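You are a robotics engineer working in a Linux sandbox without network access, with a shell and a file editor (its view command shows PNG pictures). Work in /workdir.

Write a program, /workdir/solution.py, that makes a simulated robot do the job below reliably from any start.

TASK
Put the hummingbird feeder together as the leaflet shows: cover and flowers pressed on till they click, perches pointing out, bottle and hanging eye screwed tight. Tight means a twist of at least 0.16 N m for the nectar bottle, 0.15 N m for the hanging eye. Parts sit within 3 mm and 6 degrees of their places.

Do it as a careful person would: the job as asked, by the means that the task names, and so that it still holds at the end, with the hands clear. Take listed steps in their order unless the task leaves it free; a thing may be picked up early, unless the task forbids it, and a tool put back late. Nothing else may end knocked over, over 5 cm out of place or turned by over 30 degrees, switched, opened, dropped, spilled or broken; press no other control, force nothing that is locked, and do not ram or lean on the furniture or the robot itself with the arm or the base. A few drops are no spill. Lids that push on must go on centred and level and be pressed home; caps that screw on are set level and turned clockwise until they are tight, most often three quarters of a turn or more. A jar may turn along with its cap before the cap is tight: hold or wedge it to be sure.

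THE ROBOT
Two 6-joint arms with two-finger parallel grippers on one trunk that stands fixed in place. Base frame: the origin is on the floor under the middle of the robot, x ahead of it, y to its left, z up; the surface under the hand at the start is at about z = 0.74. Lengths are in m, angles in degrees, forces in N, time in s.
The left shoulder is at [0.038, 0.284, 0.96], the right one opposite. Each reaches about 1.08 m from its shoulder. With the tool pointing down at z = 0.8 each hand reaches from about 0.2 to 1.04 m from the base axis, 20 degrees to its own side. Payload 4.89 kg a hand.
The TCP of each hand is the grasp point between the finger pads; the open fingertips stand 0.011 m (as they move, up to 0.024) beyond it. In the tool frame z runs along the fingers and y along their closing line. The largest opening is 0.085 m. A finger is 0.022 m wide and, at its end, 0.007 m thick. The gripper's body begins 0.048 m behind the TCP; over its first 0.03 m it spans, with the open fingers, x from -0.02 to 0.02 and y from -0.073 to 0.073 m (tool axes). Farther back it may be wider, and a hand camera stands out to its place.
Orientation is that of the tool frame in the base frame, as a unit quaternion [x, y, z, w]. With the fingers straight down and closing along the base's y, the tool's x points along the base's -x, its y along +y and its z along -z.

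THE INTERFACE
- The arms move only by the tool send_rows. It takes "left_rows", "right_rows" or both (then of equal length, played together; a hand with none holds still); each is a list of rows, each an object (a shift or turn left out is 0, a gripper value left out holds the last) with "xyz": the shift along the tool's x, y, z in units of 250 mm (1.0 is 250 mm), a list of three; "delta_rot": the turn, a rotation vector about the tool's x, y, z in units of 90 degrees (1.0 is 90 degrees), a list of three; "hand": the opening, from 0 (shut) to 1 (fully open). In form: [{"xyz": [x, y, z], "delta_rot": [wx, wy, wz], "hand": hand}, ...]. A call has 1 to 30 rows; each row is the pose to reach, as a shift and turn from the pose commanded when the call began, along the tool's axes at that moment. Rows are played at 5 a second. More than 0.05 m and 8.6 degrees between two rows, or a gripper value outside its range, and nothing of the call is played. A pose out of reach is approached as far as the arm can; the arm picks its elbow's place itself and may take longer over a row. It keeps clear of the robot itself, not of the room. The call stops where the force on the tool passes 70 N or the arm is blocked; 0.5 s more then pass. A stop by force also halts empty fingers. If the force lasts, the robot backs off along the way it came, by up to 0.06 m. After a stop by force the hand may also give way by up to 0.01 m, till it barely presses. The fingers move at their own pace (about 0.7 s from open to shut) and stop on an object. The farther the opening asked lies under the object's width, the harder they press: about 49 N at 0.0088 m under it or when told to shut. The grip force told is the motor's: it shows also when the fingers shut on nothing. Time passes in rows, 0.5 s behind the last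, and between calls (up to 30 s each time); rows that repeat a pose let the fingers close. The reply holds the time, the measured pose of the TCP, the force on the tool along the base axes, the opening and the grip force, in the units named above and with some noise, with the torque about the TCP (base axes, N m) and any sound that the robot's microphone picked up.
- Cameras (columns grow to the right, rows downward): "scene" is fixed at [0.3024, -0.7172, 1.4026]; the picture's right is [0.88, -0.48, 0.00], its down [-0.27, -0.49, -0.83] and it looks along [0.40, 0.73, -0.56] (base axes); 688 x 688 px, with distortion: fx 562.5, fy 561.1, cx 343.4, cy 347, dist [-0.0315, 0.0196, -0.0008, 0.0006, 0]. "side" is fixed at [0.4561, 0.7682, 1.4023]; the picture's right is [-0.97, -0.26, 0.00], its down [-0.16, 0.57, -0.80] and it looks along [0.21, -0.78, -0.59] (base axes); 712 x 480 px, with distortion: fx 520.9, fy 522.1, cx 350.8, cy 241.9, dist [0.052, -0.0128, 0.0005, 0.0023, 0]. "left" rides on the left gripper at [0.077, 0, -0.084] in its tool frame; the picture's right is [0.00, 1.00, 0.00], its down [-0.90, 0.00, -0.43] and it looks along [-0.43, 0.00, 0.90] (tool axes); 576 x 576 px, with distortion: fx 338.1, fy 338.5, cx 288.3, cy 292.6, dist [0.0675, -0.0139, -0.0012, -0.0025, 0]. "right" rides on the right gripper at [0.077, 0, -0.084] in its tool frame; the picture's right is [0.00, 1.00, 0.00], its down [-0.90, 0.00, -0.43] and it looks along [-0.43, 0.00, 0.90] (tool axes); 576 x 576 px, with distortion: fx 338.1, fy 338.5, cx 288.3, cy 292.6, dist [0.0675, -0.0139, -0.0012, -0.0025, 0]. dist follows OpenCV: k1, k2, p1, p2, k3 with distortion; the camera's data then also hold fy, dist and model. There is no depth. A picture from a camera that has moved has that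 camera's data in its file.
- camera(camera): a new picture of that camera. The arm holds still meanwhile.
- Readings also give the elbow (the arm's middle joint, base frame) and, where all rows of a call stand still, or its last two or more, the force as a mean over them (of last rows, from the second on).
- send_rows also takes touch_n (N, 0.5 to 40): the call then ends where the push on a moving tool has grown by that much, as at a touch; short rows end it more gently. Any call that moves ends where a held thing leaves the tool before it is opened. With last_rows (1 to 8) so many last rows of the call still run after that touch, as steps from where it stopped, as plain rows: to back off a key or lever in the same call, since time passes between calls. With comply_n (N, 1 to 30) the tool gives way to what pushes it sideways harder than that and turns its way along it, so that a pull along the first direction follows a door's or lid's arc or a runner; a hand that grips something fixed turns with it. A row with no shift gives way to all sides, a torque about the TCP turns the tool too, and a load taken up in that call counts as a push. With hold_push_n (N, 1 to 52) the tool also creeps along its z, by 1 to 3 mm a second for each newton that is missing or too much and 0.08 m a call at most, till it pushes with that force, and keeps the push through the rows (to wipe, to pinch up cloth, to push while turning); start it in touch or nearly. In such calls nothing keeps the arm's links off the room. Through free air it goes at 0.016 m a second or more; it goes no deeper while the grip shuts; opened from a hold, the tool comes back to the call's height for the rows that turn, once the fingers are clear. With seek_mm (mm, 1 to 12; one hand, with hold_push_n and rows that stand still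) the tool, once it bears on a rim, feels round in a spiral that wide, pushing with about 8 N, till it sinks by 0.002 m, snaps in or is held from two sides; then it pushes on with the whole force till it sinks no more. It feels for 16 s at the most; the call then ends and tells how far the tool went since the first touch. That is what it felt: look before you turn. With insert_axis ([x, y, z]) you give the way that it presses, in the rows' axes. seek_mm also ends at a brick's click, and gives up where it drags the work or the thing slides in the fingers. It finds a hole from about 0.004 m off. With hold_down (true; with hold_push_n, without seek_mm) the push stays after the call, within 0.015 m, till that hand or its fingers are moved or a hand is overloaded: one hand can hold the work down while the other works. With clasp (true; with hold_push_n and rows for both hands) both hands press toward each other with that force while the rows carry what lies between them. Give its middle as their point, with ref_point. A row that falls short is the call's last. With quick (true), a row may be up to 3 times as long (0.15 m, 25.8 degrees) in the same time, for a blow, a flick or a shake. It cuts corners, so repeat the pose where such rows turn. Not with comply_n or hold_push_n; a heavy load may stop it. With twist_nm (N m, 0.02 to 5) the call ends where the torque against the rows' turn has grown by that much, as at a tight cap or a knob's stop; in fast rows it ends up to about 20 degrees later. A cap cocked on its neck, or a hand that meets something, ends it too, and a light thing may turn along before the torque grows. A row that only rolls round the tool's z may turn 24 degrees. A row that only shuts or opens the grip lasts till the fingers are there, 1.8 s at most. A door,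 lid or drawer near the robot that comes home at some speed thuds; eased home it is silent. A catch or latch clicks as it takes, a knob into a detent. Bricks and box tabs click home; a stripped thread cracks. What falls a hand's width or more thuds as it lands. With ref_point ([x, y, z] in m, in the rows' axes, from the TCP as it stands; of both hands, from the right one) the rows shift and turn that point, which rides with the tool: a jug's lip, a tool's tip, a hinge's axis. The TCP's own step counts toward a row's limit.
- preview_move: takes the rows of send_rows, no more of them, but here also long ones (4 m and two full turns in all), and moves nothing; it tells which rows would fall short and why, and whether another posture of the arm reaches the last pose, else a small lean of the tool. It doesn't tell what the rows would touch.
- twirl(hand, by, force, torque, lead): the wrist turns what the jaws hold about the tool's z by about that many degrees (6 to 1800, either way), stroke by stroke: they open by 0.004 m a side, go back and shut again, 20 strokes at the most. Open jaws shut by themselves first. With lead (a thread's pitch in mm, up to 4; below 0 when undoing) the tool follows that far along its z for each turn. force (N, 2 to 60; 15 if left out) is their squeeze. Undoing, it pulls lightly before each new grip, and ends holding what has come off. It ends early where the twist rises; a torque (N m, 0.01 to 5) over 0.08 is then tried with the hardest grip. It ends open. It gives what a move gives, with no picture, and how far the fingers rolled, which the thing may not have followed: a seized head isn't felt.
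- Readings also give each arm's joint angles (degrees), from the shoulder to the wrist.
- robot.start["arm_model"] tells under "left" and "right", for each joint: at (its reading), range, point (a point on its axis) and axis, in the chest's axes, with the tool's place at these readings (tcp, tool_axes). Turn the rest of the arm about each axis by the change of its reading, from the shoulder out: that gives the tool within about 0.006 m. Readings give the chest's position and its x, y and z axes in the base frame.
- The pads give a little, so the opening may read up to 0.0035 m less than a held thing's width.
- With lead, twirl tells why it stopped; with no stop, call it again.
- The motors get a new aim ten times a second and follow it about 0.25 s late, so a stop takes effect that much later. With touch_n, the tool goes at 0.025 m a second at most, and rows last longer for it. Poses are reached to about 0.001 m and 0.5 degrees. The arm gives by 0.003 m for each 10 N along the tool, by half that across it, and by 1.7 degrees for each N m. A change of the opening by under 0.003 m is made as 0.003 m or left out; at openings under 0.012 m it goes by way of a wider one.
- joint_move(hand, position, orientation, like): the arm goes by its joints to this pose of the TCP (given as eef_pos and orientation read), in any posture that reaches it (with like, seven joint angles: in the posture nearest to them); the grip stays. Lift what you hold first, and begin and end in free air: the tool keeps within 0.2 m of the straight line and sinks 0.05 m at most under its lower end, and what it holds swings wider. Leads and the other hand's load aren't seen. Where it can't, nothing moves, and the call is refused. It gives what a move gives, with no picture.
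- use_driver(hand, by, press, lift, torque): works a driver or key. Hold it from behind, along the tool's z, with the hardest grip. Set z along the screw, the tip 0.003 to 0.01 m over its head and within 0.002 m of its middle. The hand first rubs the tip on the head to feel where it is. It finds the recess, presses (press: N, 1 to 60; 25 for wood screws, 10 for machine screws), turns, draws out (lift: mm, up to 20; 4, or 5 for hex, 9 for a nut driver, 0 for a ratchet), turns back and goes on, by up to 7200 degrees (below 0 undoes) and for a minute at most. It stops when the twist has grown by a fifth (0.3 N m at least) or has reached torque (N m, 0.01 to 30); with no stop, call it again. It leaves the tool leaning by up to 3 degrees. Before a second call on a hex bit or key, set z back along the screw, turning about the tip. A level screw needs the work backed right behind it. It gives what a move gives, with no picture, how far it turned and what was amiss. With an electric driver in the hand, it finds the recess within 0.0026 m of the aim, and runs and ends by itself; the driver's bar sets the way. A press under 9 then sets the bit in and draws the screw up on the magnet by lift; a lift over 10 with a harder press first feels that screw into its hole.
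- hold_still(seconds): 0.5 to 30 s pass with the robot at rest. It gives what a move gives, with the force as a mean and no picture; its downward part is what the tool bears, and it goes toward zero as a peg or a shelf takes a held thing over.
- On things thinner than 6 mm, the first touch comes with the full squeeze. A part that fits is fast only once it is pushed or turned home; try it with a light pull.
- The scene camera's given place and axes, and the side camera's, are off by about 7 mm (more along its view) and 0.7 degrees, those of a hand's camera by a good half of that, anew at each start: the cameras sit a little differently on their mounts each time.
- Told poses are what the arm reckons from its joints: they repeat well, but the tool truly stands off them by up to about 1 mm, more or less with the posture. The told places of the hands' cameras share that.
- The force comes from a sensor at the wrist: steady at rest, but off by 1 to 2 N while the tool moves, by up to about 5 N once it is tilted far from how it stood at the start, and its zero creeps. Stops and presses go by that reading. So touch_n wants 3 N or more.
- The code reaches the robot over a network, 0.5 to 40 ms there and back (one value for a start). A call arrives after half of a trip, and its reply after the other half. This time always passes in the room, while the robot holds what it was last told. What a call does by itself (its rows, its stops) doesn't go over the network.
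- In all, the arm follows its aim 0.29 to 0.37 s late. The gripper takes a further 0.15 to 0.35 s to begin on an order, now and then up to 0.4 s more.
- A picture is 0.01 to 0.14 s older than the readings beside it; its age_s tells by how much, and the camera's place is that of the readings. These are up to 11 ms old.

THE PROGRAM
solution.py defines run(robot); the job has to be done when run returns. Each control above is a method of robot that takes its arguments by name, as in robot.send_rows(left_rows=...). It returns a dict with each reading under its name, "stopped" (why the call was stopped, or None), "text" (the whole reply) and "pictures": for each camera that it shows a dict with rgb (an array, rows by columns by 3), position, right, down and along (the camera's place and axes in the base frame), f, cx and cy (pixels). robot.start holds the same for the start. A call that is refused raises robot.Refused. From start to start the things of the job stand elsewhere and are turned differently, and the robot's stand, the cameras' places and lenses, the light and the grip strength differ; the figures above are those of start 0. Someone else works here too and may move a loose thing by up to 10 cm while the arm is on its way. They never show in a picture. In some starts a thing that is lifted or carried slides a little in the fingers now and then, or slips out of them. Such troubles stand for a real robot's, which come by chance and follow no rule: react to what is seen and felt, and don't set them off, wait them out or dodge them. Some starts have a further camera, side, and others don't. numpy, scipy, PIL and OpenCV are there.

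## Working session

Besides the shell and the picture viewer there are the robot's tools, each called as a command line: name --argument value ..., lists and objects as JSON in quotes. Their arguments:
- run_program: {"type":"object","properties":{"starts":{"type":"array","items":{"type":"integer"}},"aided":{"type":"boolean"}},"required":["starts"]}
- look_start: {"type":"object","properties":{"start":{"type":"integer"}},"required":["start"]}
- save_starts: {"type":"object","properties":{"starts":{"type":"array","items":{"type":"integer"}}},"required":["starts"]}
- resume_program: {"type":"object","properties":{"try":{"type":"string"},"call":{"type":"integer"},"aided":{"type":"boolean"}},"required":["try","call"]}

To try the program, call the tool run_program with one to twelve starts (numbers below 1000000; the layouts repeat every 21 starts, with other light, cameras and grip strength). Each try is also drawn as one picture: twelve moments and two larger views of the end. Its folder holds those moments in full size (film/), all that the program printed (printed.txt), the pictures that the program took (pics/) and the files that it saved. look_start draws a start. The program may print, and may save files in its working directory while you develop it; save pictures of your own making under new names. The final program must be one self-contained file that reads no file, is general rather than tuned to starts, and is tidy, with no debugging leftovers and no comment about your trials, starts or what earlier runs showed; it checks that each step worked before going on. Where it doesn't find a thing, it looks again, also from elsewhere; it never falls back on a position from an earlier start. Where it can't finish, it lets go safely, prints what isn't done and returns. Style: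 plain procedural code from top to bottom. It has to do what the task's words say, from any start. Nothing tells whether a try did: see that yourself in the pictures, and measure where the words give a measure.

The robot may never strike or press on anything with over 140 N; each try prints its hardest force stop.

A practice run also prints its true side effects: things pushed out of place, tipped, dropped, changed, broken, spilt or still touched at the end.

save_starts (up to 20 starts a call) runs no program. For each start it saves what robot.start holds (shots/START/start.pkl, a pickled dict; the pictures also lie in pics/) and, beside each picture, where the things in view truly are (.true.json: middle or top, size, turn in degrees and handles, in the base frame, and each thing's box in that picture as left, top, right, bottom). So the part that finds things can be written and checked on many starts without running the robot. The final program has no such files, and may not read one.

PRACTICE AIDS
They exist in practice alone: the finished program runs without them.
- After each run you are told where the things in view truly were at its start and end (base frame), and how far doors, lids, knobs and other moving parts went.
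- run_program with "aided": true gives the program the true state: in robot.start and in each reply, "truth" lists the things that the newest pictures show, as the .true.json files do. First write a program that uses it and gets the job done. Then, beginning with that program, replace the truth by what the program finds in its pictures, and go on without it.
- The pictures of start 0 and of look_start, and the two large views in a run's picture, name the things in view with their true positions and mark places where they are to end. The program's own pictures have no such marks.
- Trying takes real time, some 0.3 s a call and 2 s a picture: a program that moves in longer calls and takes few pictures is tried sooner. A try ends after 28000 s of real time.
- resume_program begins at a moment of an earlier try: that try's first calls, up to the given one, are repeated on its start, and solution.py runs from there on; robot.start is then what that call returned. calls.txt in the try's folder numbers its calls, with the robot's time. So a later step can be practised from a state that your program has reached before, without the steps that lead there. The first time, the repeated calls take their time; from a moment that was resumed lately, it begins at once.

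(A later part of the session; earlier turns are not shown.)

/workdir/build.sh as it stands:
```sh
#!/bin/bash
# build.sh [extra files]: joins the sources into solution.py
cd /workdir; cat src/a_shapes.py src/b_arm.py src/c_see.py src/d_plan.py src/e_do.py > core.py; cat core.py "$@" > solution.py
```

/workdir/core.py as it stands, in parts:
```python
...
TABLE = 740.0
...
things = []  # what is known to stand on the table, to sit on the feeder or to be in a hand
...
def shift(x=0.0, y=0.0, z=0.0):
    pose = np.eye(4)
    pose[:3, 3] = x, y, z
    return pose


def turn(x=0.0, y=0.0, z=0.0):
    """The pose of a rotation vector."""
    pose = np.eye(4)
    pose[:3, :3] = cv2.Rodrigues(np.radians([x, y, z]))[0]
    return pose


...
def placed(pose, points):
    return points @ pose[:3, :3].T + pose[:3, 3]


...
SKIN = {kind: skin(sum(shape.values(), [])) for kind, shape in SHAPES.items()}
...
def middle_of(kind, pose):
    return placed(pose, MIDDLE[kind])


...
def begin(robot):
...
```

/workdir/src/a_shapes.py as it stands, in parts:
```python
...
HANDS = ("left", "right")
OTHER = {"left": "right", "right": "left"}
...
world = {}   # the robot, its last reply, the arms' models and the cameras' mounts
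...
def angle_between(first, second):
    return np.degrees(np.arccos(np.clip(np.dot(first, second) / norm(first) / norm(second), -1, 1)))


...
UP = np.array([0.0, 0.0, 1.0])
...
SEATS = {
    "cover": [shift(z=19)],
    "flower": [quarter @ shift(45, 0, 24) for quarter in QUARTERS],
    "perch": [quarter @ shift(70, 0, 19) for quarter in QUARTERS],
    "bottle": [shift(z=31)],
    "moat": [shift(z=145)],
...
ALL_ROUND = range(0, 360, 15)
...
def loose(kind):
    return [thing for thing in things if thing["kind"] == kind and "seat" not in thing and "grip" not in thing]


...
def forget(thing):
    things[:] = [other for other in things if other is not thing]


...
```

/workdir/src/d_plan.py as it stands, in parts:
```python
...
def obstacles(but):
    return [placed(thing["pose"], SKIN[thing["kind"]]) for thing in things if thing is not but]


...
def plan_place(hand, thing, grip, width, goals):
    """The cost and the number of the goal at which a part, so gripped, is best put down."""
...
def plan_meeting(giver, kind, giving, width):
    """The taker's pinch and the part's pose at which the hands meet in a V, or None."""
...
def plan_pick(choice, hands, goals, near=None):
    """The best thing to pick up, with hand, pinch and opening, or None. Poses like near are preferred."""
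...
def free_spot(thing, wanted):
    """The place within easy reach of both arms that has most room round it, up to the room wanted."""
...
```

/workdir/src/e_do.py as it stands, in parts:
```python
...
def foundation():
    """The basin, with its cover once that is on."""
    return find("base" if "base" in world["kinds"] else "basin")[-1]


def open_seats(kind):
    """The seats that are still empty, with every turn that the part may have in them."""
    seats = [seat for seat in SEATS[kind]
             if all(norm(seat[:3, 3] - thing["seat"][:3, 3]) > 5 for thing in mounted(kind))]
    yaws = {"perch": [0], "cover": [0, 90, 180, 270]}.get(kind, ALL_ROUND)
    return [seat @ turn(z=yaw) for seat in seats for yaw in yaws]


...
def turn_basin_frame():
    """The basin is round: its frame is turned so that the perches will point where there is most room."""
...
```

```bash
cd /workdir && cat src/e_do.py
```

```text
# ---------------------------------------------------------------- picking and placing

def take(hand, thing, width):
    """Shuts the fingers on a thing, gently on the thin moat, and tells whether they hold it."""
    opening = set_fingers(hand, width - 5 if thing["kind"] == "moat" else 0)
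    if not max(width - 4, 0.8) < opening < width + 3.5:
        return False
    thing["grip"], thing["width"] = inv(tool_of(hand)) @ thing["pose"], opening
    held[hand] = thing
    return True


def release(hand, play=8):
    set_fingers(hand, held[hand]["width"] + play)
    del held.pop(hand)["grip"]


def still_held(hand):
    """Whether the hand holds its part. One that has slipped out is looked for."""
    if hand in held and not max(held[hand]["width"] - 3.5, 0.8) < opening_of(hand):
        thing = held.pop(hand)
        forget(thing)
        move(hand, shift(z=shortfall(hand, tool_of(hand))) @ tool_of(hand))
        look_round(np.r_[thing["pose"][:2, 3], TABLE])
    return hand in held


def measure_grip(hand, views):
    """Measures how a part sits in the fingers, where it may have slid."""
    thing, tool = held[hand], tool_of(hand)
    pose = fit(views, thing["kind"], thing["pose"], (2.5, 1, 1, 1, 2.5, 2.5), tool[:3, :3])
    thing["pose"], thing["grip"] = pose, inv(tool) @ pose


def pick(kind, goals, count=1):
    """Picks up a loose part so that it can be put at one of the goals. Gives the hand that holds it, or None."""
    plan = plan_pick(find(kind, count), HANDS, goals)
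    if plan is None:
        for thing in loose(kind):
            forget(thing)
            look_round(middle_of(kind, thing["pose"]))
        return None
    for _ in range(4):
        hand, thing, pinch, opening = plan
        aimed = thing["pose"] @ pinch["pose"]
        if not travel(hand, backed(aimed, 68), opening):
            return None
        views = [look(hand)]
        if not follow(thing, views):
            return None
        take_stock(views)
        plan = plan_pick([thing], [hand], goals, aimed)
        if plan is None:
            return None
        pinch, opening = plan[2:]
        tool = thing["pose"] @ pinch["pose"]
        if norm(tool[:3, 3] - aimed[:3, 3]) < 20 and norm(turn_of(inv(aimed) @ tool)) < 25:
            break
    else:
        return None
    send(hand, between(tool_of(hand), backed(tool, 62)) + [backed(tool, 45), backed(tool, 32), backed(tool, 32)], opening)
    move(hand, tool, step=4.0, touch_n=8)
    if norm(tool_of(hand)[:3, 3] - tool[:3, 3]) > 3 or not take(hand, thing, pinch["width"]):
        set_fingers(hand, opening)
        move(hand, backed(tool, 68))
        return None
    move(hand, shift(z=25) @ tool, step=10.0)
    if not still_held(hand):
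        return None
    return hand_over(hand) if pinch["low"] else hand


def hand_over(giver):
    """Passes a part to the other hand, which takes it by its top. Gives that hand, or None."""
    taker, thing = OTHER[giver], held[giver]
    kind = thing["kind"]
    for _ in range(3):
        meeting = plan_meeting(giver, kind, inv(thing["grip"]), thing["width"])
        if meeting is None:
            break
        pinch, pose = meeting
        opening = pinch["width"] + 18
        travel(giver, pose @ inv(thing["grip"]))
        if not still_held(giver):
            return None
        travel(taker, thing["pose"] @ pinch["pose"] @ shift(z=-60), opening, alone=False)
        measure_grip(giver, [look(taker), look(giver)])
        tool = thing["pose"] @ pinch["pose"]
        move(taker, tool @ shift(z=-45))
        arrived = move(taker, tool, step=5.0, touch_n=8)
        if arrived and opening_of(giver) > thing["width"] - 3.5:
            del held[giver]
            grip, width = thing["grip"], thing["width"]
            if take(taker, thing, pinch["width"]):
                set_fingers(giver, width + 12)
                move(giver, tool_of(giver) @ shift(z=-80), step=20.0)
                return taker if still_held(taker) else None
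            held[giver], thing["grip"] = thing, grip
            set_fingers(taker, opening)
        move(taker, tool @ shift(z=-80))
        if not still_held(giver):
            return None
    put_down(giver)
    return None


def lower(hand, goal, height, step):
    """Lowers the held part from a height till it touches or is a little past the goal. Gives its height over the goal."""
    thing = held[hand]
    end = shift(*goal[:3, 3] - thing["pose"][:3, 3]) @ tool_of(hand)
    send(hand, [shift(z=z) @ end for z in np.arange(height, -4, -step)], touch_n=4)
    return thing["pose"][2, 3] - goal[2, 3]


def leave(hand):
    """Lets go and lifts the open hand off."""
    release(hand)
    move(hand, shift(z=45) @ tool_of(hand), step=15.0)


def put_down(hand, goals=None):
    """Sets the held part down at one of the goals, or as it is turned on a free spot."""
    thing = held[hand]
    if goals is None:
        down = turn_onto(tool_of(hand)[:3, 2], -UP) @ thing["pose"]
        goals = [lying(thing["kind"], -down[2, :3], yaw, free_spot(thing, 110), TABLE + 2) for yaw in ALL_ROUND]
    k = plan_place(hand, thing, thing["grip"], thing["width"], goals)[1]
    goal = goals[k or 0]
    travel(hand, shift(z=15) @ goal @ inv(thing["grip"]))
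    if still_held(hand):
        lower(hand, goal, 13, 2.0)
        leave(hand)


def foundation():
    """The basin, with its cover once that is on."""
    return find("base" if "base" in world["kinds"] else "basin")[-1]


def open_seats(kind):
    """The seats that are still empty, with every turn that the part may have in them."""
    seats = [seat for seat in SEATS[kind]
             if all(norm(seat[:3, 3] - thing["seat"][:3, 3]) > 5 for thing in mounted(kind))]
    yaws = {"perch": [0], "cover": [0, 90, 180, 270]}.get(kind, ALL_ROUND)
    return [seat @ turn(z=yaw) for seat in seats for yaw in yaws]


def insert(hand):
    """Lowers the held part into its seat, aiming a little beside it in turn if it meets the rim. Gives the seat, or None."""
    thing = held[hand]
    kind = thing["kind"]
    rim, free = ENTRY[kind]
    seats = open_seats(kind)
    pace = 2.0 if kind in ("cover", "bottle") else 1.2
    for nudge in ((0, 0), (0, 0), (1, 0), (-1, 0), (0, 1), (0, -1), (2, 0), (-2, 0), (1, 1), (-1, -1), (1, -1), (-1, 1)):
        base = foundation()
        k = plan_place(hand, thing, thing["grip"], thing["width"], [base["pose"] @ seat for seat in seats])[1]
        if k is None:
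            return None
        seat, tool = seats[k], base["pose"] @ seats[k] @ inv(thing["grip"])
        spot = (0, -0.45) if kind in ("cover", "moat", "bottle") else (0, -0.25)
        travel(hand, facing(hand, shift(*-tool[:3, 3]) @ tool, base["pose"][:3, 3] + 30 * UP, 190, spot))
        if not still_held(hand):
            return None
        views = [look(hand)]
        measure_grip(hand, views)
        if not follow(base, views):
            continue
        ahead = np.cross(tool[:3, 1], UP)
        goal = shift(*pace * (nudge[0] * ahead + nudge[1] * tool[:3, 1])) @ base["pose"] @ seat
        arrived = travel(hand, shift(z=rim + 9) @ goal @ inv(thing["grip"]))
        if arrived and lower(hand, goal, rim + 7, 1.2) < free + 0.45 * (rim - free):
            return seat if still_held(hand) else None
        move(hand, shift(z=20) @ tool_of(hand), step=10.0)
        if not still_held(hand):
            return None
    return None


# ---------------------------------------------------------------- pressing and screwing

def press_home(hand, kind, pose):
    """Presses a part with the fingertips till it clicks. Tells whether it is home."""
    opening, height = (46, 12) if kind == "cover" else (0, 22.3)
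    tools = [pose @ shift(z=height + fingertip(opening)) @ turn(z=yaw) @ DOWN for yaw in ALL_ROUND]
    tools.sort(key=lambda tool: norm(turn_of(inv(tool_of(hand)) @ tool)))
    tool = next((tool for tool in tools if arm_angles(hand, tool) is not None), None)
    if tool is None or not travel(hand, shift(z=22) @ tool, opening):
        return False
    rest = load_on(hand)
    send(hand, [shift(z=z) @ tool for z in np.arange(20, -4, -2.0)], touch_n=5)
    depth = 0.0
    while not world["clicked"] and (load_on(hand) - rest)[0] < 50 and depth < 34 and tool_of(hand)[2, 3] > tool[2, 3] - 3:
        depth += 4
        if not send(hand, [shift(z=-4) @ tool_of(hand)] * 2):
            break
    home = abs(tool_of(hand)[2, 3] - tool[2, 3]) < 3 and (world["clicked"] or (load_on(hand) - rest)[0] > 48)
    move(hand, shift(z=depth / 2 + 40) @ tool_of(hand), step=15.0)
    return home


def bear_down(hand, force, rest):
    """Sets the downward push; the arm is the spring."""
    for _ in range(4):
        missing = force - (load_on(hand) - rest)[0]
        if abs(missing) > 3:
            send(hand, [shift(z=-missing / 2.3) @ tool_of(hand)] * 2)


def screw_by(hand, angle, pitch, **options):
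    """Turns the held part clockwise about its axis and follows its thread."""
    tool, axis = tool_of(hand), held[hand]["pose"][:3, 3]
    turns = list(np.linspace(0, angle, int(np.ceil(angle / 8)) + 1)[1:]) + [angle]
    return send(hand, [shift(z=-pitch * a / 360) @ about(axis, turn(z=-a)) @ tool for a in turns], **options)


def screw_tight(hand):
    """Screws the held part on, stroke by stroke. The push keeps the feeder from turning along. Tells whether it is tight."""
    thing = held[hand]
    kind, width = thing["kind"], thing["width"]
    pitch, stroke, clear, most = (3.2, 220, 72, 1500) if kind == "bottle" else (1.0, 180, 42, 3000)
    turned, height = 0.0, PINCHES[kind][0][1] + fingertip(PINCHES[kind][0][0])
    while turned < most:
        rest, roll = load_on(hand), angles_of(hand)[5]
        bear_down(hand, 20, rest)
        ran_free = screw_by(hand, np.clip(roll + 125, 8, 230), pitch, twist_nm=0.08)
        turned += roll - angles_of(hand)[5]
        if not ran_free or (load_on(hand) - rest)[1] > 0.1:
            twist = 0.0
            for force in range(28, 42):
                if twist < TIGHT:
                    bear_down(hand, force, rest)
                    screw_by(hand, 2.5, 0)
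                    twist = max(twist, (load_on(hand) - rest)[1])
            if twist > 0.1:
                bear_down(hand, 3, rest)
                return twist > 0.18 and turned > 200
        bear_down(hand, 3, rest)
        release(hand, clear - width)
        tool = tool_of(hand)
        send(hand, [tool @ turn(z=-a) for a in np.linspace(0, stroke, 11)[1:]] + [tool @ turn(z=-stroke)])
        base = foundation()
        set_pose(base, fit([look(hand)], "base", base["pose"], (3, 3, 0.2, 0.2, 0.2, 10)))
        point = np.r_[base["pose"][:2, 3], max(thing["pose"][2, 3], TABLE + SEATS[kind][0][2, 3])]
        thing["pose"] = shift(*point) @ turn_onto(thing["pose"][:3, 2], UP) @ shift(*-thing["pose"][:3, 3]) @ thing["pose"]
        tool = tool_of(hand)
        move(hand, shift(*point + height * UP) @ turn_onto(tool[:3, 2], -UP) @ shift(*-tool[:3, 3]) @ tool)
        if not take(hand, thing, PINCHES[kind][0][0]):
            set_fingers(hand, clear)
            return False
    return False


# ---------------------------------------------------------------- the steps

def sits_right(hand, thing):
    """Looks whether a part sits on its seat."""
    kind, base = thing["kind"], foundation()
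    tall = kind in ("bottle", "moat", "eye")
    point = middle_of(kind, thing["pose"]) * (0.6 if tall else 0) + (base["pose"][:3, 3] + 30 * UP) * (0.4 if tall else 1)
    views = look_at(hand, point, 260 if tall else 200, least_lean=20 * tall, spot=(0, -0.1 if tall else -0.23))
    if not follow(base, views):
        return False
    pose = fit(views, kind, thing["pose"], (2, 2, 1, 4, 4, 20))
    return likeness(views, kind, pose)[0] > 0.55 and norm(pose[:3, 3] - thing["pose"][:3, 3]) < 5


def site_basin():
    """Stands the basin where both arms reach it and the perches will have room."""
    for _ in range(6):
        basin = foundation()
        spot = free_spot(basin, 150)
        if norm(spot - basin["pose"][:2, 3]) < 25:
            return
        goals = [shift(*spot, TABLE) @ turn(z=yaw) for yaw in ALL_ROUND]
        hand = pick("basin", goals)
        if hand:
            put_down(hand, goals)
            views = look_at(hand, np.r_[spot, TABLE], 260)
            take_stock(views)
    raise RuntimeError("the basin can't be stood where there is room")


def turn_basin_frame():
    """The basin is round: its frame is turned so that the perches will point where there is most room."""
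    basin = foundation()
    others = cKDTree(np.vstack(obstacles(basin))[:, :2])
    bars = np.vstack([placed(seat, SKIN["perch"]) for seat in SEATS["perch"]])
    basin["pose"] = max((shift(*basin["pose"][:3, 3]) @ turn(z=yaw) for yaw in range(0, 90, 10)),
                        key=lambda pose: others.query(placed(pose, bars)[:, :2])[0].min())


def mount(kind):
    """Fetches one part and fixes it in its seat."""
    for _ in range(8):
        if kind == "cover":
            turn_basin_frame()
        goals = [foundation()["pose"] @ seat for seat in open_seats(kind)]
        hand = pick(kind, goals, len(SEATS[kind]) - len(mounted(kind)))
        if hand is None:
            continue
        thing, world["clicked"] = held[hand], False
        seat = insert(hand)
        if seat is None:
            if hand in held:
                put_down(hand)
            continue
        fast = screw_tight(hand) if kind in ("bottle", "eye") else True
        if hand in held:
            leave(hand)
        base = foundation()
        thing["seat"], thing["pose"] = seat, base["pose"] @ seat
        if kind in ("cover", "flower"):
            fast = press_home(hand, kind, thing["pose"])
        if fast and kind == "cover":
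            forget(thing)
            base["kind"], base["pose"] = "base", thing["pose"] @ inv(SEATS["cover"][0])
            world["kinds"], world["heading"] = world["kinds"] - {"basin", "cover"} | {"base"}, base["pose"][:3, 0]
            if follow(base, look_at(hand, base["pose"][:3, 3], 220)) or loose("base"):
                return
            world["kinds"] = world["kinds"] - {"base"} | {"basin", "cover"}
        elif fast and sits_right(hand, thing):
            return
        forget(thing)
        look_round(np.r_[thing["pose"][:2, 3], TABLE])
    raise RuntimeError(f"the {kind} can't be fixed in its place")


def begin(robot):
    things.clear()
    held.clear()
    chest = shift(*1000 * np.array(robot.start["chest position"]))
    chest[:3, :3] = np.array(robot.start["chest axes"]).T
    world.update({"robot": robot, "reply": robot.start, "chest": chest, "arms": {}, "clicked": False,
                  "kinds": set(SHAPES) - {"base"}, "mount error": {hand: np.eye(4) for hand in HANDS}})
    world["mount"] = inv(tool_of("left")) @ camera_pose(robot.start["pictures"]["left"])
    for hand in HANDS:
        model = robot.start["arm_model"][hand]
        arm = {name: np.delete(np.array(model[name], float), 2, axis=0) for name in ("at", "range", "point", "axis")}
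        arm["point"] *= 1000
        arm["axis"] /= norm(arm["axis"], axis=1, keepdims=True)
        arm["tool"] = shift(*1000 * np.array(model["tcp"]))
        arm["tool"][:3, :3] = np.array(model["tool_axes"]).T
        world["arms"][hand] = arm


def run(robot):
    begin(robot)
    steps = ["cover"] + ["flower"] * 4 + ["perch"] * 4 + ["bottle", "moat", "eye"]
    try:
        views = survey()
        for view in views:
            take_stock([view], {"red"})
        for hand in reversed(HANDS):
            calibrate(hand)
        things.clear()
        take_stock(views)
        for kind in dict.fromkeys(steps):
            find(kind, steps.count(kind))
        site_basin()
        while steps:
            mount(steps[0])
            steps.pop(0)
        print("The feeder is put together.")
    except (RuntimeError, robot.Refused) as trouble:
        print(f"Stopped: {trouble}. Not mounted: {', '.join(steps)}.")
        for hand in list(held):
            put_down(hand)
    for hand in HANDS:
        park(hand)
```

```bash
cd /workdir && ls runs | tail -30; ls shots/0 shots/0/pics; head -c 1500 shots/0/pics/000_scene.true.json; echo; head -30 all.txt; cat lib0.py | head -60
```

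```text
003_start0
004_start0
005_start0
006_start0
007_start0
008_start0
009_start0
010_start0
011_start0
012_start0
013_start0
014_start0
015_start0
016_start0
017_start0
018_start0
019_start0
020_start0
shots/0:
pics
start.pkl

shots/0/pics:
000_left.json
000_left.png
000_left.true.json
000_right.json
000_right.png
000_right.true.json
000_scene.json
000_scene.png
000_scene.true.json
000_side.json
000_side.png
000_side.true.json
{"time_s": 0.0, "things": [{"name": "nectar basin", "centre": [0.715, -0.027, 0.754], "size": [0.12, 0.12, 0.028], "yaw": 3.0, "tilt": 0, "foot_top_z": [0.74, 0.768], "box": [328, 369, 394, 420]}, {"name": "perch", "centre": [0.617, -0.163, 0.754], "size": [0.048, 0.04, 0.029], "yaw": -125.0, "tilt": 0, "foot_top_z": [0.739, 0.768], "box": [335, 444, 361, 477]}, {"name": "perch", "centre": [0.692, 0.08, 0.754], "size": [0.048, 0.04, 0.029], "yaw": -19.0, "tilt": 0, "foot_top_z": [0.739, 0.768], "box": [311, 362, 336, 378]}, {"name": "perch", "centre": [0.587, 0.345, 0.754], "size": [0.048, 0.04, 0.029], "yaw": 158.0, "tilt": 0, "foot_top_z": [0.739, 0.768], "box": [220, 313, 241, 330]}, {"name": "perch", "centre": [0.886, 0.312, 0.754], "size": [0.048, 0.04, 0.029], "yaw": 180.0, "tilt": 0, "foot_top_z": [0.739, 0.768], "box": [341, 288, 363, 306]}, {"name": "ant moat", "centre": [0.903, 0.077, 0.748], "size": [0.054, 0.054, 0.016], "yaw": 119.0, "tilt": 0, "foot_top_z": [0.74, 0.756], "box": [402, 334, 427, 352]}, {"name": "feeder cover", "centre": [0.737, 0.212, 0.754], "size": [0.155, 0.155, 0.028], "yaw": -87.0, "tilt": 0, "foot_top_z": [0.74, 0.768], "box": [282, 315, 348, 354]}, {"name": "feeding flower", "centre": [0.861, -0.089, 0.751], "size": [0.025, 0.024, 0.022], "yaw": 107.0, "tilt": 0, "foot_top_z": [0.74, 0.762], "box": [439, 385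, 452, 397]}, {"name": "feeding flower", "centre": [0.869, -0.311, 0.751], "size": [0.025, 0.024, 0.022], "yaw": 94.0, "tilt": 0, "foo
stopped None
text 'clock: 0.0\nleft_eef_pos: [0.5205, 0.208, 1.078]\nleft_orientation: [0.0, 1.0, 0.0, 0.0]\nleft_contact_force: [0.0, 0.0, 0.0]\nleft_moment: [0.0, 0.0, 0.0]\nleft_gripper_width: 0.0853\nleft_finger_force: 0.0\nleft_joint angles: [9.3, 0.3, 0.0, 99.3, 99.6, 90.0, 9.3]\nleft_elbow: [0.061, 0.4129, 1.385]\nright_eef_pos: [0.6565, -0.2784, 1.0868]\nright_orientation: [0.001, 1.0, 0.0, 0.0]\nright_contact_force: [0.0, 0.0, 0.0]\nright_moment: [0.0, 0.0, 0.0]\nright_gripper_width: 0.0853\nright_finger_force: 0.0\nright_joint angles: [0.8, 14.8, 0.0, 81.3, 96.2, 90.0, 0.8]\nright_elbow: [0.1681, -0.4122, 1.3709]\nchest position: [0.0001, 0.0, 0.9599]\nchest axes: [[1.0, -0.0004, 0.0], [0.0004, 1.0, 0.0], [0.0, 0.0, 1.0]]'
clock 0.0
left_eef_pos [0.5205, 0.208, 1.078]
left_orientation [0.0, 1.0, 0.0, 0.0]
left_contact_force [0.0, 0.0, 0.0]
left_moment [0.0, 0.0, 0.0]
left_gripper_width 0.0853
left_finger_force 0.0
left_joint angles [9.3, 0.3, 0.0, 99.3, 99.6, 90.0, 9.3]
left_elbow [0.061, 0.4129, 1.385]
right_eef_pos [0.6565, -0.2784, 1.0868]
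right_orientation [0.001, 1.0, 0.0, 0.0]
right_contact_force [0.0, 0.0, 0.0]
right_moment [0.0, 0.0, 0.0]
right_gripper_width 0.0853
right_finger_force 0.0
right_joint angles [0.8, 14.8, 0.0, 81.3, 96.2, 90.0, 0.8]
right_elbow [0.1681, -0.4122, 1.3709]
chest position [0.0001, 0.0, 0.9599]
chest axes [[1.0, -0.0004, 0.0], [0.0004, 1.0, 0.0], [0.0, 0.0, 1.0]]
scene {'position': array([ 0.3024, -0.7172,  1.4026]), 'right': array([ 0.8768, -0.4808,  0.    ]), 'down': array([-0.2688, -0.4901, -0.8292]), 'along': array([ 0.3987,  0.727 , -0.559 ]), 'f': 562.5, 'cx': 343.4, 'cy': 347.0, 'fy': 561.1, 'dist': array([-0.0315,  0.0196, -0.0008,  0.0006,  0.    ]), 'model': 'radial', 'age_s': 0.129, 'rgb': (688, 688, 3)}
right {'position': array([ 0.579 , -0.2782,  1.1716]), 'right': array([ 3.e-04,  1.e+00, -4.e-04]), 'down': array([ 9.021e-01, -1.000e-04,  4.315e-01]), 'along': array([ 4.315e-01, -6.000e-04, -9.021e-01]), 'f': 338.1, 'cx': 288.3, 'cy': 292.6, 'fy': 338.5, 'dist': array([ 0.0675, -0.0139, -0.0012, -0.0025,  0.    ]), 'model': 'radial', 'age_s': 0.121, 'rgb': (576, 576, 3)}
left {'position': array([0.4443, 0.2082, 1.1625]), 'right': array([ 2.e-04,  1.e+00, -3.e-04]), 'down': array([ 9.023e-01, -1.000e-04,  4.311e-01]), 'along': array([ 4.311e-01, -4.000e-04, -9.023e-01]), 'f': 338.1, 'cx': 288.3, 'cy': 292.6, 'fy': 338.5, 'dist': array([ 0.0675, -0.0139, -0.0012, -0.0025,  0.    ]), 'model': 'radial', 'age_s': 0.119, 'rgb': (576, 576, 3)}
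side {'position': array([0.4561, 0.7682, 1.4023]), 'right': array([-0.9652, -0.2615,  0.    ]), 'down': array([-0.1556,  0.5743, -0.8037]), 'along': array([ 0.2102, -0.7758, -0.595 ]), 'f': 520.9, 'cx': 350.8, 'cy': 241.9, 'fy': 522.1, 'dist': array([ 0.052 , -0.0128,  0.0005,  0.0023,  0.    ]), 'model': 'radial', 'age_s': 0.116, 'rgb': (480, 712, 3)}
arm_model {'left': {'at': [9.34, 0.27, 0.0, 99.26, 99.56, 89.99, 9.33], 'range': [[-170.0, 170.0], [-95.0, 112.0], [0.0, 0.0], [2.0, 164.0], [-66.0, 273.0], [-170.0, 170.0], [-175.0, 175.0]], 'point': [[0.06, 0.42, 0.0], [0.0376, 0.2838, 0.0], [0.0376, 0.2838, 0.0], [0.0609, 0.4128, 0.425], [0.4423, 0.35, 0.36], [0.4217, 0.2247, 0.36], [0.5204, 0.2084, 0.2601]], 'axis': [[0.0, 0.0, -1.0], [0.1624, 0.9867, 0.0], [0.0, 0.0, 0.0], [0.1624, 0.9867, 0.0], [-0.1624, -0.9867, 0.0], [0.9867, -0.1624, 0.0004], [-0.0003, 0.0003, 1.0]], 'slides': [False, False, False, False, False, False, False], 'tcp': [0.5205, 0.2084, 0.118], 'tool_axes': [[-1.0, 0.0003, -0.0003], [0.0003, 1.0, -0.0003], [0.0003, -0.0003, -1.0]]}, 'right': {'at': [0.78, 14.82, 0.0, 81.34, 96.2, 90.02, 0.8], 'range': [[-170.0, 170.0], [-95.0, 112.0], [0.0, 0.0], [2.0, 164.0], [-66.0, 273.0], [-170.0, 170.0], [-175.0, 175.0]], 'point': [[0.06, -0.42, 0.0], [0.0581, -0.282, 0.0], [0.0581, -0.282, 0.0], [0.1686, -0.4115, 0.4109], [0.5583, -0.4062, 0.3688], [0.5566, -0.2793, 0.3688], [0.6566, -0.2779, 0.2689]], 'axis': [[0.0, 0.0, 1.0], [-0.0135, 0.9999, 0.0], [0.0, 0.0, 0.0], [-0.0135, 0.9999, 0.0], [0.0135, -0.9999, 0.0], [-0.9999, -0.0135, -0.0008], [0.0008, -0.0004, -1.0]], 'slides': [False, False, False, False, False, False, False], 'tcp': [0.6568, -0.278, 0.1269], 'tool_axes': [[-1.0, 0.0005, -0.0008], [0.0005, 1.0, -0.0004], [0.0008, -0.0004, -1.0]]}}
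--- 0 ['scene', 'right', 'left', 'side'] [0.5205, 0.208, 1.078] [0.6565, -0.2784, 1.0868] [0.0001, 0.0, 0.9599]
   ant moat [0.903, 0.077, 0.748] [0.054, 0.054, 0.016] 119.0 0 [0.74, 0.756] 
   feeder cover [0.737, 0.212, 0.754] [0.155, 0.155, 0.028] -87.0 0 [0.74, 0.768] 
   feeding flower [0.649, -0.23, 0.751] [0.025, 0.024, 0.022] 84.0 0 [0.74, 0.762] 
import numpy as np, pickle, time, json
from scipy.spatial.transform import Rotation as Rot
DOWN=np.array([[-1.,0,0],[0,1,0],[0,0,-1]])
CAMP=np.array([0.077,0,-0.084])
S={}
def rz(d): return Rot.from_euler('z',d,degrees=True).as_matrix()
def ry(d): return Rot.from_euler('y',d,degrees=True).as_matrix()
def rx(d): return Rot.from_euler('x',d,degrees=True).as_matrix()
def pose(r,h): return np.array(r[h+'_eef_pos']),Rot.from_quat(r[h+'_orientation']).as_matrix()
def init(robot):
    S['robot']=robot;S['r']=robot.start;S['log']=[]
    for h in('left','right'): S[h]=pose(robot.start,h)
def brief(r,h):
    return ' '.join(str(x) for x in(r['clock'],h,r[h+'_eef_pos'],'F',r[h+'_contact_force'],'M',r[h+'_moment'],'w',r[h+'_gripper_width'],r[h+'_finger_force'],'STOP' if r['stopped'] else ''))
def go(h,p,R=None,hand=None,step=0.045,dstep=8,hold=0,**kw):
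    robot=S['robot'];p0,R0=S[h]
    p=np.array(p,float)
    if R is None:R=R0
    rv=Rot.from_matrix(R0.T@R).as_rotvec()
    n=max(1,int(np.ceil(max(np.linalg.norm(p-p0)/step,np.degrees(np.linalg.norm(rv))/dstep))))
    P=[(p0+(p-p0)*k/n,R0@Rot.from_rotvec(rv*k/n).as_matrix()) for k in range(1,n+1)]
    P+=[P[-1]]*hold
    while P:
        part,P=P[:30],P[30:]
        p0,R0=S[h];rows=[]
        for q,Q in part:
            row={'xyz':(R0.T@(q-p0)/0.25).tolist(),'delta_rot':(Rot.from_matrix(R0.T@Q).as_rotvec()/(np.pi/2)).tolist()}
            if hand is not None: row['hand']=hand
            rows.append(row)
        r=robot.send_rows(**{h+'_rows':rows},**kw);S['r']=r
        S[h]=part[-1]
        if r['stopped']:
            S[h]=pose(r,h);break
    return r
def snap(h,tag=''):
    r=S['robot'].camera(camera=h)
    S['log'].append((tag,h,r))
    return r
def aim(target,R,dist):
    along=R@np.array([-0.431,0,0.902])
    return np.array(target)-along*dist-R@CAMP
def fk(model,q):
    R=np.eye(3);t=np.zeros(3);pts=[];axs=[]
    for j in range(7):
        a=np.array(model['axis'][j]);c=np.array(model['point'][j])
        pts.append(R@c+t);axs.append(R@a)
        if j==2: continue
        Q=Rot.from_rotvec(a/np.linalg.norm(a)*np.radians(q[j]-model['at'][j])).as_matrix()
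        t=t+R@(c-Q@c);R=R@Q
    ch=np.array([0,0,0.96])
    return R@np.array(model['tcp'])+t+ch,R@np.array(model['tool_axes']).T,np.array(pts)+ch,np.array(axs)
def ik(model,q,p,R):
    q=np.array(q,float);lo,hi=np.array(model['range']).T
    for it in range(60):
        p1,R1,pts,axs=fk(model,q)
        e=np.r_[p-p1,0.3*Rot.from_matrix(R@R1.T).as_rotvec()]
        if np.linalg.norm(e)<2e-4: break
        J=np.vstack([np.cross(axs,p1-pts).T,0.3*axs.T])
        d=np.degrees(J.T@np.linalg.solve(J@J.T+1e-4*np.eye(6),e))
        q=np.clip(q+d*min(1,15/np.abs(d).max()),lo,hi)
```

View /workdir/start0/pics/000_scene.png

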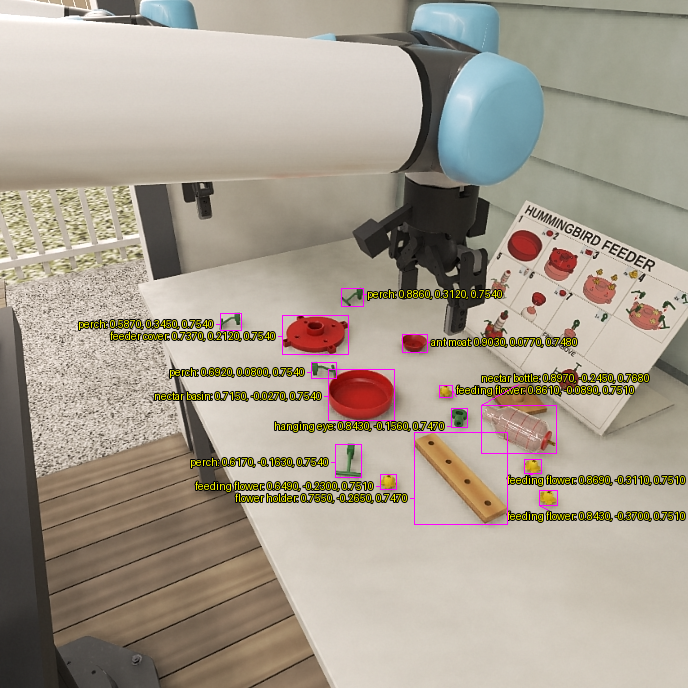

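```bash
cd /workdir && cat > tr.py <<'EOF'
# helpers for offline tests: truth -> things
import json,pickle,numpy as np
import core
from core import *
NAMES={'nectar basin':'basin','feeder cover':'cover','feeding flower':'flower','perch':'perch','nectar bottle':'bottle','ant moat':'moat','hanging eye':'eye','flower holder':'flower holder','bottle holder':'bottle holder'}
def truth_list(s):
    seen={}
    for c in ('scene','side','left','right'):
        try: d=json.load(open(f'/workdir/shots/{s}/pics/000_{c}.true.json'))
        except FileNotFoundError: continue
        for t in d['things']: seen[(t['name'],tuple(t['centre']))]=t
    return list(seen.values())
def to_thing(t):
    k=NAMES.get(t['name'])
    if k is None: return None
    c=np.array(t['centre'])*1000
    if k=='bottle': pose=turn(z=t['yaw'])@turn(y=90)
    elif k=='eye': pose=turn(z=t['yaw']-90)@turn(y=98)@turn(z=90)
    elif k=='flower' and t['tilt']>5: pose=turn(z=t['yaw'])@turn(y=t['tilt'])
    else: pose=turn(z=t['yaw'])
    pose=shift(*c-middle_of(k,pose))@pose
    low=placed(pose,SKIN[k])[:,2].min()
    if k not in('bottle',): pose=shift(z=TABLE-low)@pose
    return {'kind':k,'pose':pose}
class Fake:
    class Refused(Exception): pass
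    def __init__(s,start): s.start=start
def load(s):
    st=pickle.load(open(f'/workdir/shots/{s}/start.pkl','rb'))
    begin(Fake(st))
    for t in truth_list(s):
        th=to_thing(t)
        if th: things.append(th)
    return st
if __name__=='__main__':
    from collections import Counter
    for s in range(21):
        load(s);print(s,dict(Counter(t['kind'] for t in things)), set(t['name'] for t in truth_list(s))-set(NAMES))
EOF
./build.sh; python3 tr.py
```

```text
0 {'basin': 1, 'perch': 4, 'moat': 1, 'cover': 1, 'flower': 4, 'bottle': 1, 'eye': 1, 'flower holder': 1} set()
1 {'basin': 1, 'perch': 4, 'moat': 1, 'cover': 1, 'flower': 4, 'bottle': 1, 'eye': 1, 'flower holder': 1, 'bottle holder': 1} set()
2 {'basin': 1, 'perch': 4, 'moat': 1, 'cover': 1, 'flower': 4, 'bottle': 1, 'eye': 1, 'flower holder': 1, 'bottle holder': 1} set()
3 {'basin': 1, 'perch': 4, 'moat': 1, 'cover': 1, 'flower': 4, 'bottle': 1, 'eye': 1, 'flower holder': 1} set()
4 {'basin': 1, 'perch': 4, 'moat': 1, 'cover': 1, 'flower': 4, 'bottle': 1, 'eye': 1, 'flower holder': 1} set()
5 {'basin': 1, 'perch': 4, 'moat': 1, 'cover': 1, 'flower': 4, 'bottle': 1, 'eye': 1, 'flower holder': 1} set()
6 {'basin': 1, 'perch': 4, 'moat': 1, 'cover': 1, 'flower': 4, 'bottle': 1, 'eye': 1, 'flower holder': 1} set()
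7 {'basin': 1, 'perch': 4, 'moat': 1, 'cover': 1, 'flower': 4, 'bottle': 1, 'eye': 1, 'flower holder': 1} set()
8 {'basin': 1, 'perch': 4, 'moat': 1, 'cover': 1, 'flower': 4, 'bottle': 1, 'eye': 1, 'flower holder': 1} set()
9 {'basin': 1, 'perch': 4, 'moat': 1, 'cover': 1, 'flower': 4, 'bottle': 1, 'eye': 1, 'flower holder': 1, 'bottle holder': 1} set()
10 {'basin': 1, 'perch': 4, 'moat': 1, 'cover': 1, 'flower': 4, 'bottle': 1, 'eye': 1, 'flower holder': 1} set()
11 {'basin': 1, 'perch': 4, 'moat': 1, 'cover': 1, 'flower': 4, 'bottle': 1, 'eye': 1, 'flower holder': 1, 'bottle holder': 1} set()
12 {'basin': 1, 'perch': 4, 'moat': 1, 'cover': 1, 'flower': 4, 'bottle': 1, 'eye': 1, 'flower holder': 1, 'bottle holder': 1} set()
13 {'basin': 1, 'perch': 4, 'moat': 1, 'cover': 1, 'flower': 4, 'bottle': 1, 'eye': 1, 'flower holder': 1} set()
14 {'basin': 1, 'perch': 4, 'moat': 1, 'cover': 1, 'flower': 4, 'bottle': 1, 'eye': 1, 'flower holder': 1} set()
15 {'basin': 1, 'perch': 4, 'moat': 1, 'cover': 1, 'flower': 4, 'bottle': 1, 'eye': 1, 'flower holder': 1} set()
16 {'basin': 1, 'perch': 4, 'moat': 1, 'cover': 1, 'flower': 4, 'bottle': 1, 'eye': 1, 'flower holder': 1} set()
17 {'basin': 1, 'perch': 4, 'moat': 1, 'cover': 1, 'flower': 4, 'bottle': 1, 'eye': 1, 'flower holder': 1} set()
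18 {'basin': 1, 'perch': 4, 'moat': 1, 'cover': 1, 'flower': 4, 'bottle': 1, 'eye': 1, 'flower holder': 1} set()
19 {'basin': 1, 'perch': 4, 'moat': 1, 'cover': 1, 'flower': 4, 'bottle': 1, 'eye': 1, 'flower holder': 1, 'bottle holder': 1} set()
20 {'basin': 1, 'perch': 4, 'moat': 1, 'cover': 1, 'flower': 4, 'bottle': 1, 'eye': 1, 'flower holder': 1, 'bottle holder': 1} set()
```

```bash
cd /workdir && cat > p1.py <<'EOF'
import sys,time
from tr import *
def sim(s,verbose=True,perturb=None):
    load(s); out=[]; ok=True
    def do(kind,goals,seats=None):
        t=time.time()
        plan=plan_pick(loose(kind),HANDS,goals)
        if plan is None:
            out.append(f'{kind}:NONE({time.time()-t:.0f}s)'); return None,loose(kind)[0]
        hand,thing,pinch,op=plan
        tool=thing['pose']@pinch['pose']
        txt=f"{kind[:2]}:{hand[0]},l{angle_between(tool[:3,2],-UP):.0f},p{op-pinch['width']:.0f}"
        if pinch['low']:
            m=plan_meeting(hand,kind,pinch['pose'],pinch['width']); hand=OTHER[hand]; pinch=m[0]; txt+='>'
        c,k=plan_place(hand,thing,inv(pinch['pose']),pinch['width'],goals)
        out.append(txt+f",c{c:.0f}"+(f",{time.time()-t:.1f}s" if time.time()-t>1.5 else ''))
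        return k,thing
    basin=foundation(); spot=free_spot(basin,150)
    room=min(cKDTree(c[:,:2]).query(spot)[0] for c in obstacles(basin))
    out.append(f'{basin["pose"][:2,3].round()}->{spot.round()} room {room:.0f}')
    if norm(spot-basin['pose'][:2,3])>=25:
        goals=[shift(*spot,TABLE)@turn(z=y) for y in ALL_ROUND]
        k,th=do('basin',goals); basin['pose']=goals[k or 0]
    turn_basin_frame()
    for kind in ["cover"] + ["flower"] * 4 + ["perch"] * 4 + ["bottle", "moat", "eye"]:
        seats=open_seats(kind); base=foundation()
        k,th=do(kind,[base['pose']@x for x in seats])
        if k is None: ok=False;k=0
        th['seat']=seats[k]; th['pose']=base['pose']@seats[k]
        if kind=='cover':
            forget(th); base['kind']='base'; base['pose']=th['pose']@inv(SEATS['cover'][0]); world['kinds']=world['kinds']-{'basin','cover'}|{'base'}
    print(s,'OK' if ok else 'FAIL',' '.join(out),flush=True)
if __name__=='__main__':
    for s in map(int,sys.argv[1:]): sim(s)
EOF
(timeout 550 python3 p1.py 0 1 2 3 4 5 6 7 8 9 10 > /tmp/a.txt 2>&1 & timeout 550 python3 p1.py 11 12 13 14 15 16 17 18 19 20 > /tmp/b.txt 2>&1; wait); cat /tmp/a.txt /tmp/b.txt
```

```text
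0 FAIL [715. -27.]->[560. -10.] room 142 ba:r,l0,p16,c0 co:l,l0,p16,c13 fl:r,l0,p16,c11,4.1s fl:l,l0,p16,c11,3.0s fl:r,l0,p16,c11,3.0s fl:r,l0,p16,c11,1.5s pe:l,l0,p16,c36 pe:l,l0,p16,c38 pe:l,l0,p16,c40 pe:r,l0,p16,c38 bottle:NONE(1s) mo:l,l0,p16,c0,1.7s ey:r,l7,p16>,c3
1 FAIL [874. -23.]->[560. 150.] room 151 ba:r,l0,p16,c0 co:l,l0,p16,c13 fl:r,l0,p16,c11,3.5s fl:r,l0,p16,c11,3.2s fl:r,l0,p16,c11,1.8s fl:r,l30,p16,c43,4.4s pe:l,l0,p16,c35 pe:r,l0,p16,c38 pe:l,l0,p16,c41 pe:l,l0,p16,c44 bottle:NONE(0s) mo:r,l0,p16,c0 ey:r,l7,p16>,c3
2 FAIL [878. -37.]->[ 560. -170.] room 151 ba:r,l0,p16,c0 co:l,l0,p16,c14 fl:r,l0,p16,c11,4.1s fl:r,l0,p16,c11,3.4s fl:r,l0,p16,c11,1.9s fl:r,l0,p16,c11 pe:l,l0,p16,c37 pe:l,l0,p16,c37 pe:l,l0,p16,c38 pe:l,l0,p16,c41 bottle:NONE(1s) mo:r,l0,p16,c0 ey:r,l7,p16>,c3
3 FAIL [919. -15.]->[560. -70.] room 151 ba:r,l0,p16,c0 co:l,l0,p16,c13 fl:l,l0,p16,c11,4.0s fl:l,l0,p16,c11,4.8s fl:l,l0,p16,c11,3.4s fl:r,l0,p16,c11,1.6s pe:l,l0,p16,c38 pe:l,l0,p16,c40 pe:l,l0,p16,c37 pe:l,l0,p16,c42 bottle:NONE(0s) mo:r,l0,p16,c0 ey:r,l7,p16>,c3
4 FAIL [698.  33.]->[630.  20.] room 150 ba:r,l0,p16,c0 co:l,l0,p16,c12 fl:r,l0,p16,c11,3.8s fl:r,l0,p16,c11,4.9s fl:l,l0,p16,c11,3.2s fl:r,l15,p16,c29 pe:l,l0,p16,c38 pe:l,l0,p16,c41 pe:l,l0,p16,c41 pe:l,l0,p16,c36 bottle:NONE(1s) mo:r,l0,p16,c0 ey:r,l7,p16>,c3
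5 FAIL [959. -31.]->[560. -10.] room 140 ba:r,l15,p16,c18,2.2s co:l,l0,p16,c12 fl:l,l0,p16,c11,3.6s fl:r,l0,p16,c11,3.5s fl:r,l0,p16,c11,3.1s fl:r,l15,p16,c29,1.8s pe:l,l0,p16,c39 pe:r,l0,p16,c39 pe:l,l0,p16,c38 pe:l,l0,p16,c39 bottle:NONE(1s) mo:r,l0,p16,c0 ey:r,l7,p16>,c3
6 FAIL [849. -67.]->[590. 110.] room 151 ba:r,l0,p16,c0 co:l,l0,p16,c13 fl:l,l0,p16,c11,3.9s fl:r,l0,p16,c11,3.0s fl:r,l0,p16,c11,3.9s fl:r,l15,p16,c29,1.6s pe:l,l0,p16,c37 pe:l,l0,p16,c40 pe:l,l15,p16,c49 perch:NONE(0s) bottle:NONE(1s) mo:r,l0,p16,c0 ey:r,l7,p16>,c3
7 FAIL [767. -68.]->[ 560. -190.] room 151 ba:r,l0,p16,c0 co:l,l0,p16,c14 fl:r,l0,p16,c11,3.5s fl:l,l0,p16,c11,3.1s fl:r,l0,p16,c11,1.8s fl:l,l30,p16,c43,3.5s pe:r,l0,p16,c38 pe:r,l0,p16,c37 pe:l,l0,p16,c37 pe:l,l15,p16,c48 bottle:NONE(1s) mo:r,l0,p16,c0 ey:r,l7,p16>,c3
8 FAIL [950. -55.]->[560. 200.] room 152 ba:r,l0,p16,c0 co:l,l0,p16,c12 fl:r,l0,p16,c11,4.5s fl:r,l0,p16,c11,3.6s fl:r,l0,p16,c11,2.3s fl:r,l15,p16,c29,2.4s pe:r,l0,p16,c37 pe:r,l0,p16,c39 pe:r,l0,p16,c36 pe:l,l0,p16,c42 bottle:NONE(1s) mo:r,l0,p16,c0 ey:r,l7,p16>,c3
9 FAIL [906. -55.]->[560.  30.] room 94 ba:r,l0,p16,c0 co:l,l0,p16,c13 fl:l,l0,p16,c11,3.7s fl:r,l0,p16,c11,3.3s fl:r,l0,p16,c11,2.3s fl:r,l0,p16,c11,1.6s pe:l,l0,p16,c38 pe:l,l0,p16,c39 pe:r,l0,p16,c39 pe:l,l0,p16,c43 bottle:NONE(1s) mo:r,l0,p16,c0 ey:r,l7,p16>,c3
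10 FAIL [764.  47.]->[560. -30.] room 137 ba:r,l0,p16,c0 co:l,l0,p16,c12 fl:l,l0,p16,c11,7.1s fl:l,l0,p16,c11,4.6s fl:r,l0,p16,c11,2.9s fl:l,l15,p16,c29,1.6s pe:l,l0,p16,c38 pe:l,l0,p16,c38 pe:l,l0,p16,c38 pe:l,l0,p16,c42 bottle:NONE(1s) mo:r,l0,p16,c0 eye:NONE(1s)
11 FAIL [745.  49.]->[730. 110.] room 123 ba:l,l0,p16,c0 co:l,l0,p16,c12 fl:r,l0,p16,c11,4.5s fl:r,l0,p16,c11,3.4s fl:l,l15,p16,c29,4.8s fl:r,l13,p16>,c11,1.6s pe:r,l0,p16,c39 pe:l,l0,p16,c38 pe:l,l0,p16,c40 pe:l,l0,p16,c42 bottle:NONE(1s) mo:r,l0,p16,c1 ey:r,l7,p16>,c3
12 FAIL [791. -21.]->[750.  30.] room 153 ba:r,l0,p16,c0 co:l,l0,p16,c13 fl:r,l0,p16,c11,3.5s fl:r,l0,p16,c11,3.5s fl:l,l0,p16,c11,2.3s fl:l,l0,p16,c11 pe:l,l0,p16,c37 pe:l,l0,p16,c38 pe:l,l0,p16,c39 pe:l,l0,p16,c44 bottle:NONE(1s) mo:l,l30,p16,c33,3.3s ey:r,l7,p16>,c3
13 FAIL [880.  18.]->[ 560. -180.] room 175 ba:l,l0,p16,c0 co:l,l0,p16,c13 fl:r,l0,p16,c11,4.0s fl:r,l0,p16,c11,3.7s fl:r,l0,p16,c11,2.8s flower:NONE(2s) pe:l,l0,p16,c38 pe:l,l0,p16,c35 pe:l,l0,p16,c40 pe:l,l15,p16,c46 bottle:NONE(1s) mo:r,l0,p16,c0 ey:r,l7,p16>,c3
14 FAIL [827.   3.]->[560. 130.] room 149 ba:r,l0,p16,c0 co:l,l15,p16,c30 fl:l,l0,p16,c11,3.9s fl:r,l0,p16,c11,2.9s fl:r,l0,p16,c11,2.9s fl:r,l0,p16,c11,2.5s pe:l,l0,p16,c38 pe:l,l0,p16,c37 pe:l,l0,p16,c39 pe:l,l0,p16,c43 bottle:NONE(1s) mo:l,l0,p16,c0 ey:r,l8,p16>,c3
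15 FAIL [909.   2.]->[ 560. -150.] room 155 ba:l,l0,p16,c0 co:l,l0,p16,c14 fl:l,l0,p16,c11,4.4s fl:r,l0,p16,c11,2.9s fl:l,l0,p16,c11,2.0s fl:l,l0,p16,c11 pe:r,l0,p16,c39 pe:l,l0,p16,c36 pe:l,l0,p16,c39 pe:r,l0,p16,c39 bottle:NONE(1s) mo:r,l15,p16,c18 ey:r,l7,p16>,c3
16 FAIL [ 854. -108.]->[610.  40.] room 176 ba:r,l0,p16,c0 co:l,l0,p16,c13 fl:r,l0,p16,c11,3.7s fl:r,l0,p16,c11,3.1s fl:r,l0,p16,c12,2.6s fl:r,l30,p16,c42,3.6s pe:l,l0,p16,c38 pe:l,l0,p16,c38 pe:l,l30,p16,c55 perch:NONE(1s) bottle:NONE(1s) mo:r,l0,p16,c0 ey:r,l7,p16>,c3
17 FAIL [613.  13.]->[610. -30.] room 156 ba:r,l0,p16,c0 co:l,l0,p16,c13 fl:r,l0,p16,c11,4.3s fl:r,l0,p16,c11,5.0s fl:r,l0,p16,c11,2.9s fl:r,l15,p16,c29 pe:r,l0,p16,c36 pe:l,l0,p16,c38 pe:l,l0,p16,c39 pe:l,l0,p16,c44 bottle:NONE(1s) mo:r,l0,p16,c0 eye:NONE(1s)
18 FAIL [801.  63.]->[780. 120.] room 109 ba:r,l0,p16,c1 co:l,l0,p16,c13 fl:r,l0,p16,c11,3.5s fl:r,l0,p16,c15,2.4s fl:l,l15,p16,c29,37.7s fl:r,l15,p16,c29,2.3s pe:l,l0,p16,c38 pe:r,l0,p16,c42 pe:l,l0,p16,c40 pe:l,l0,p16,c43 bottle:NONE(2s) mo:l,l0,p16,c0,2.1s ey:r,l7,p16>,c3
19 FAIL [860. -94.]->[760. -10.] room 131 ba:r,l0,p16,c0 co:l,l15,p16,c31,1.8s fl:r,l0,p16,c11,4.7s fl:r,l0,p16,c11,4.8s fl:r,l0,p16,c11,4.3s fl:r,l15,p16,c29,2.6s pe:r,l0,p16,c37 pe:l,l0,p16,c39 pe:r,l0,p16,c40 pe:l,l0,p16,c37 bottle:NONE(1s) mo:r,l0,p16,c0 eye:NONE(2s)
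20 FAIL [860. -96.]->[610.  60.] room 151 ba:r,l0,p16,c0 co:l,l0,p16,c12 fl:r,l0,p16,c11,3.9s fl:r,l0,p16,c11,3.5s fl:r,l0,p16,c11,2.5s fl:r,l30,p16,c42,4.0s pe:l,l0,p16,c36 pe:l,l0,p16,c39 pe:l,l0,p16,c40 pe:l,l0,p16,c40 bottle:NONE(1s) mo:r,l30,p16,c34,2.6s ey:r,l7,p16>,c3
```

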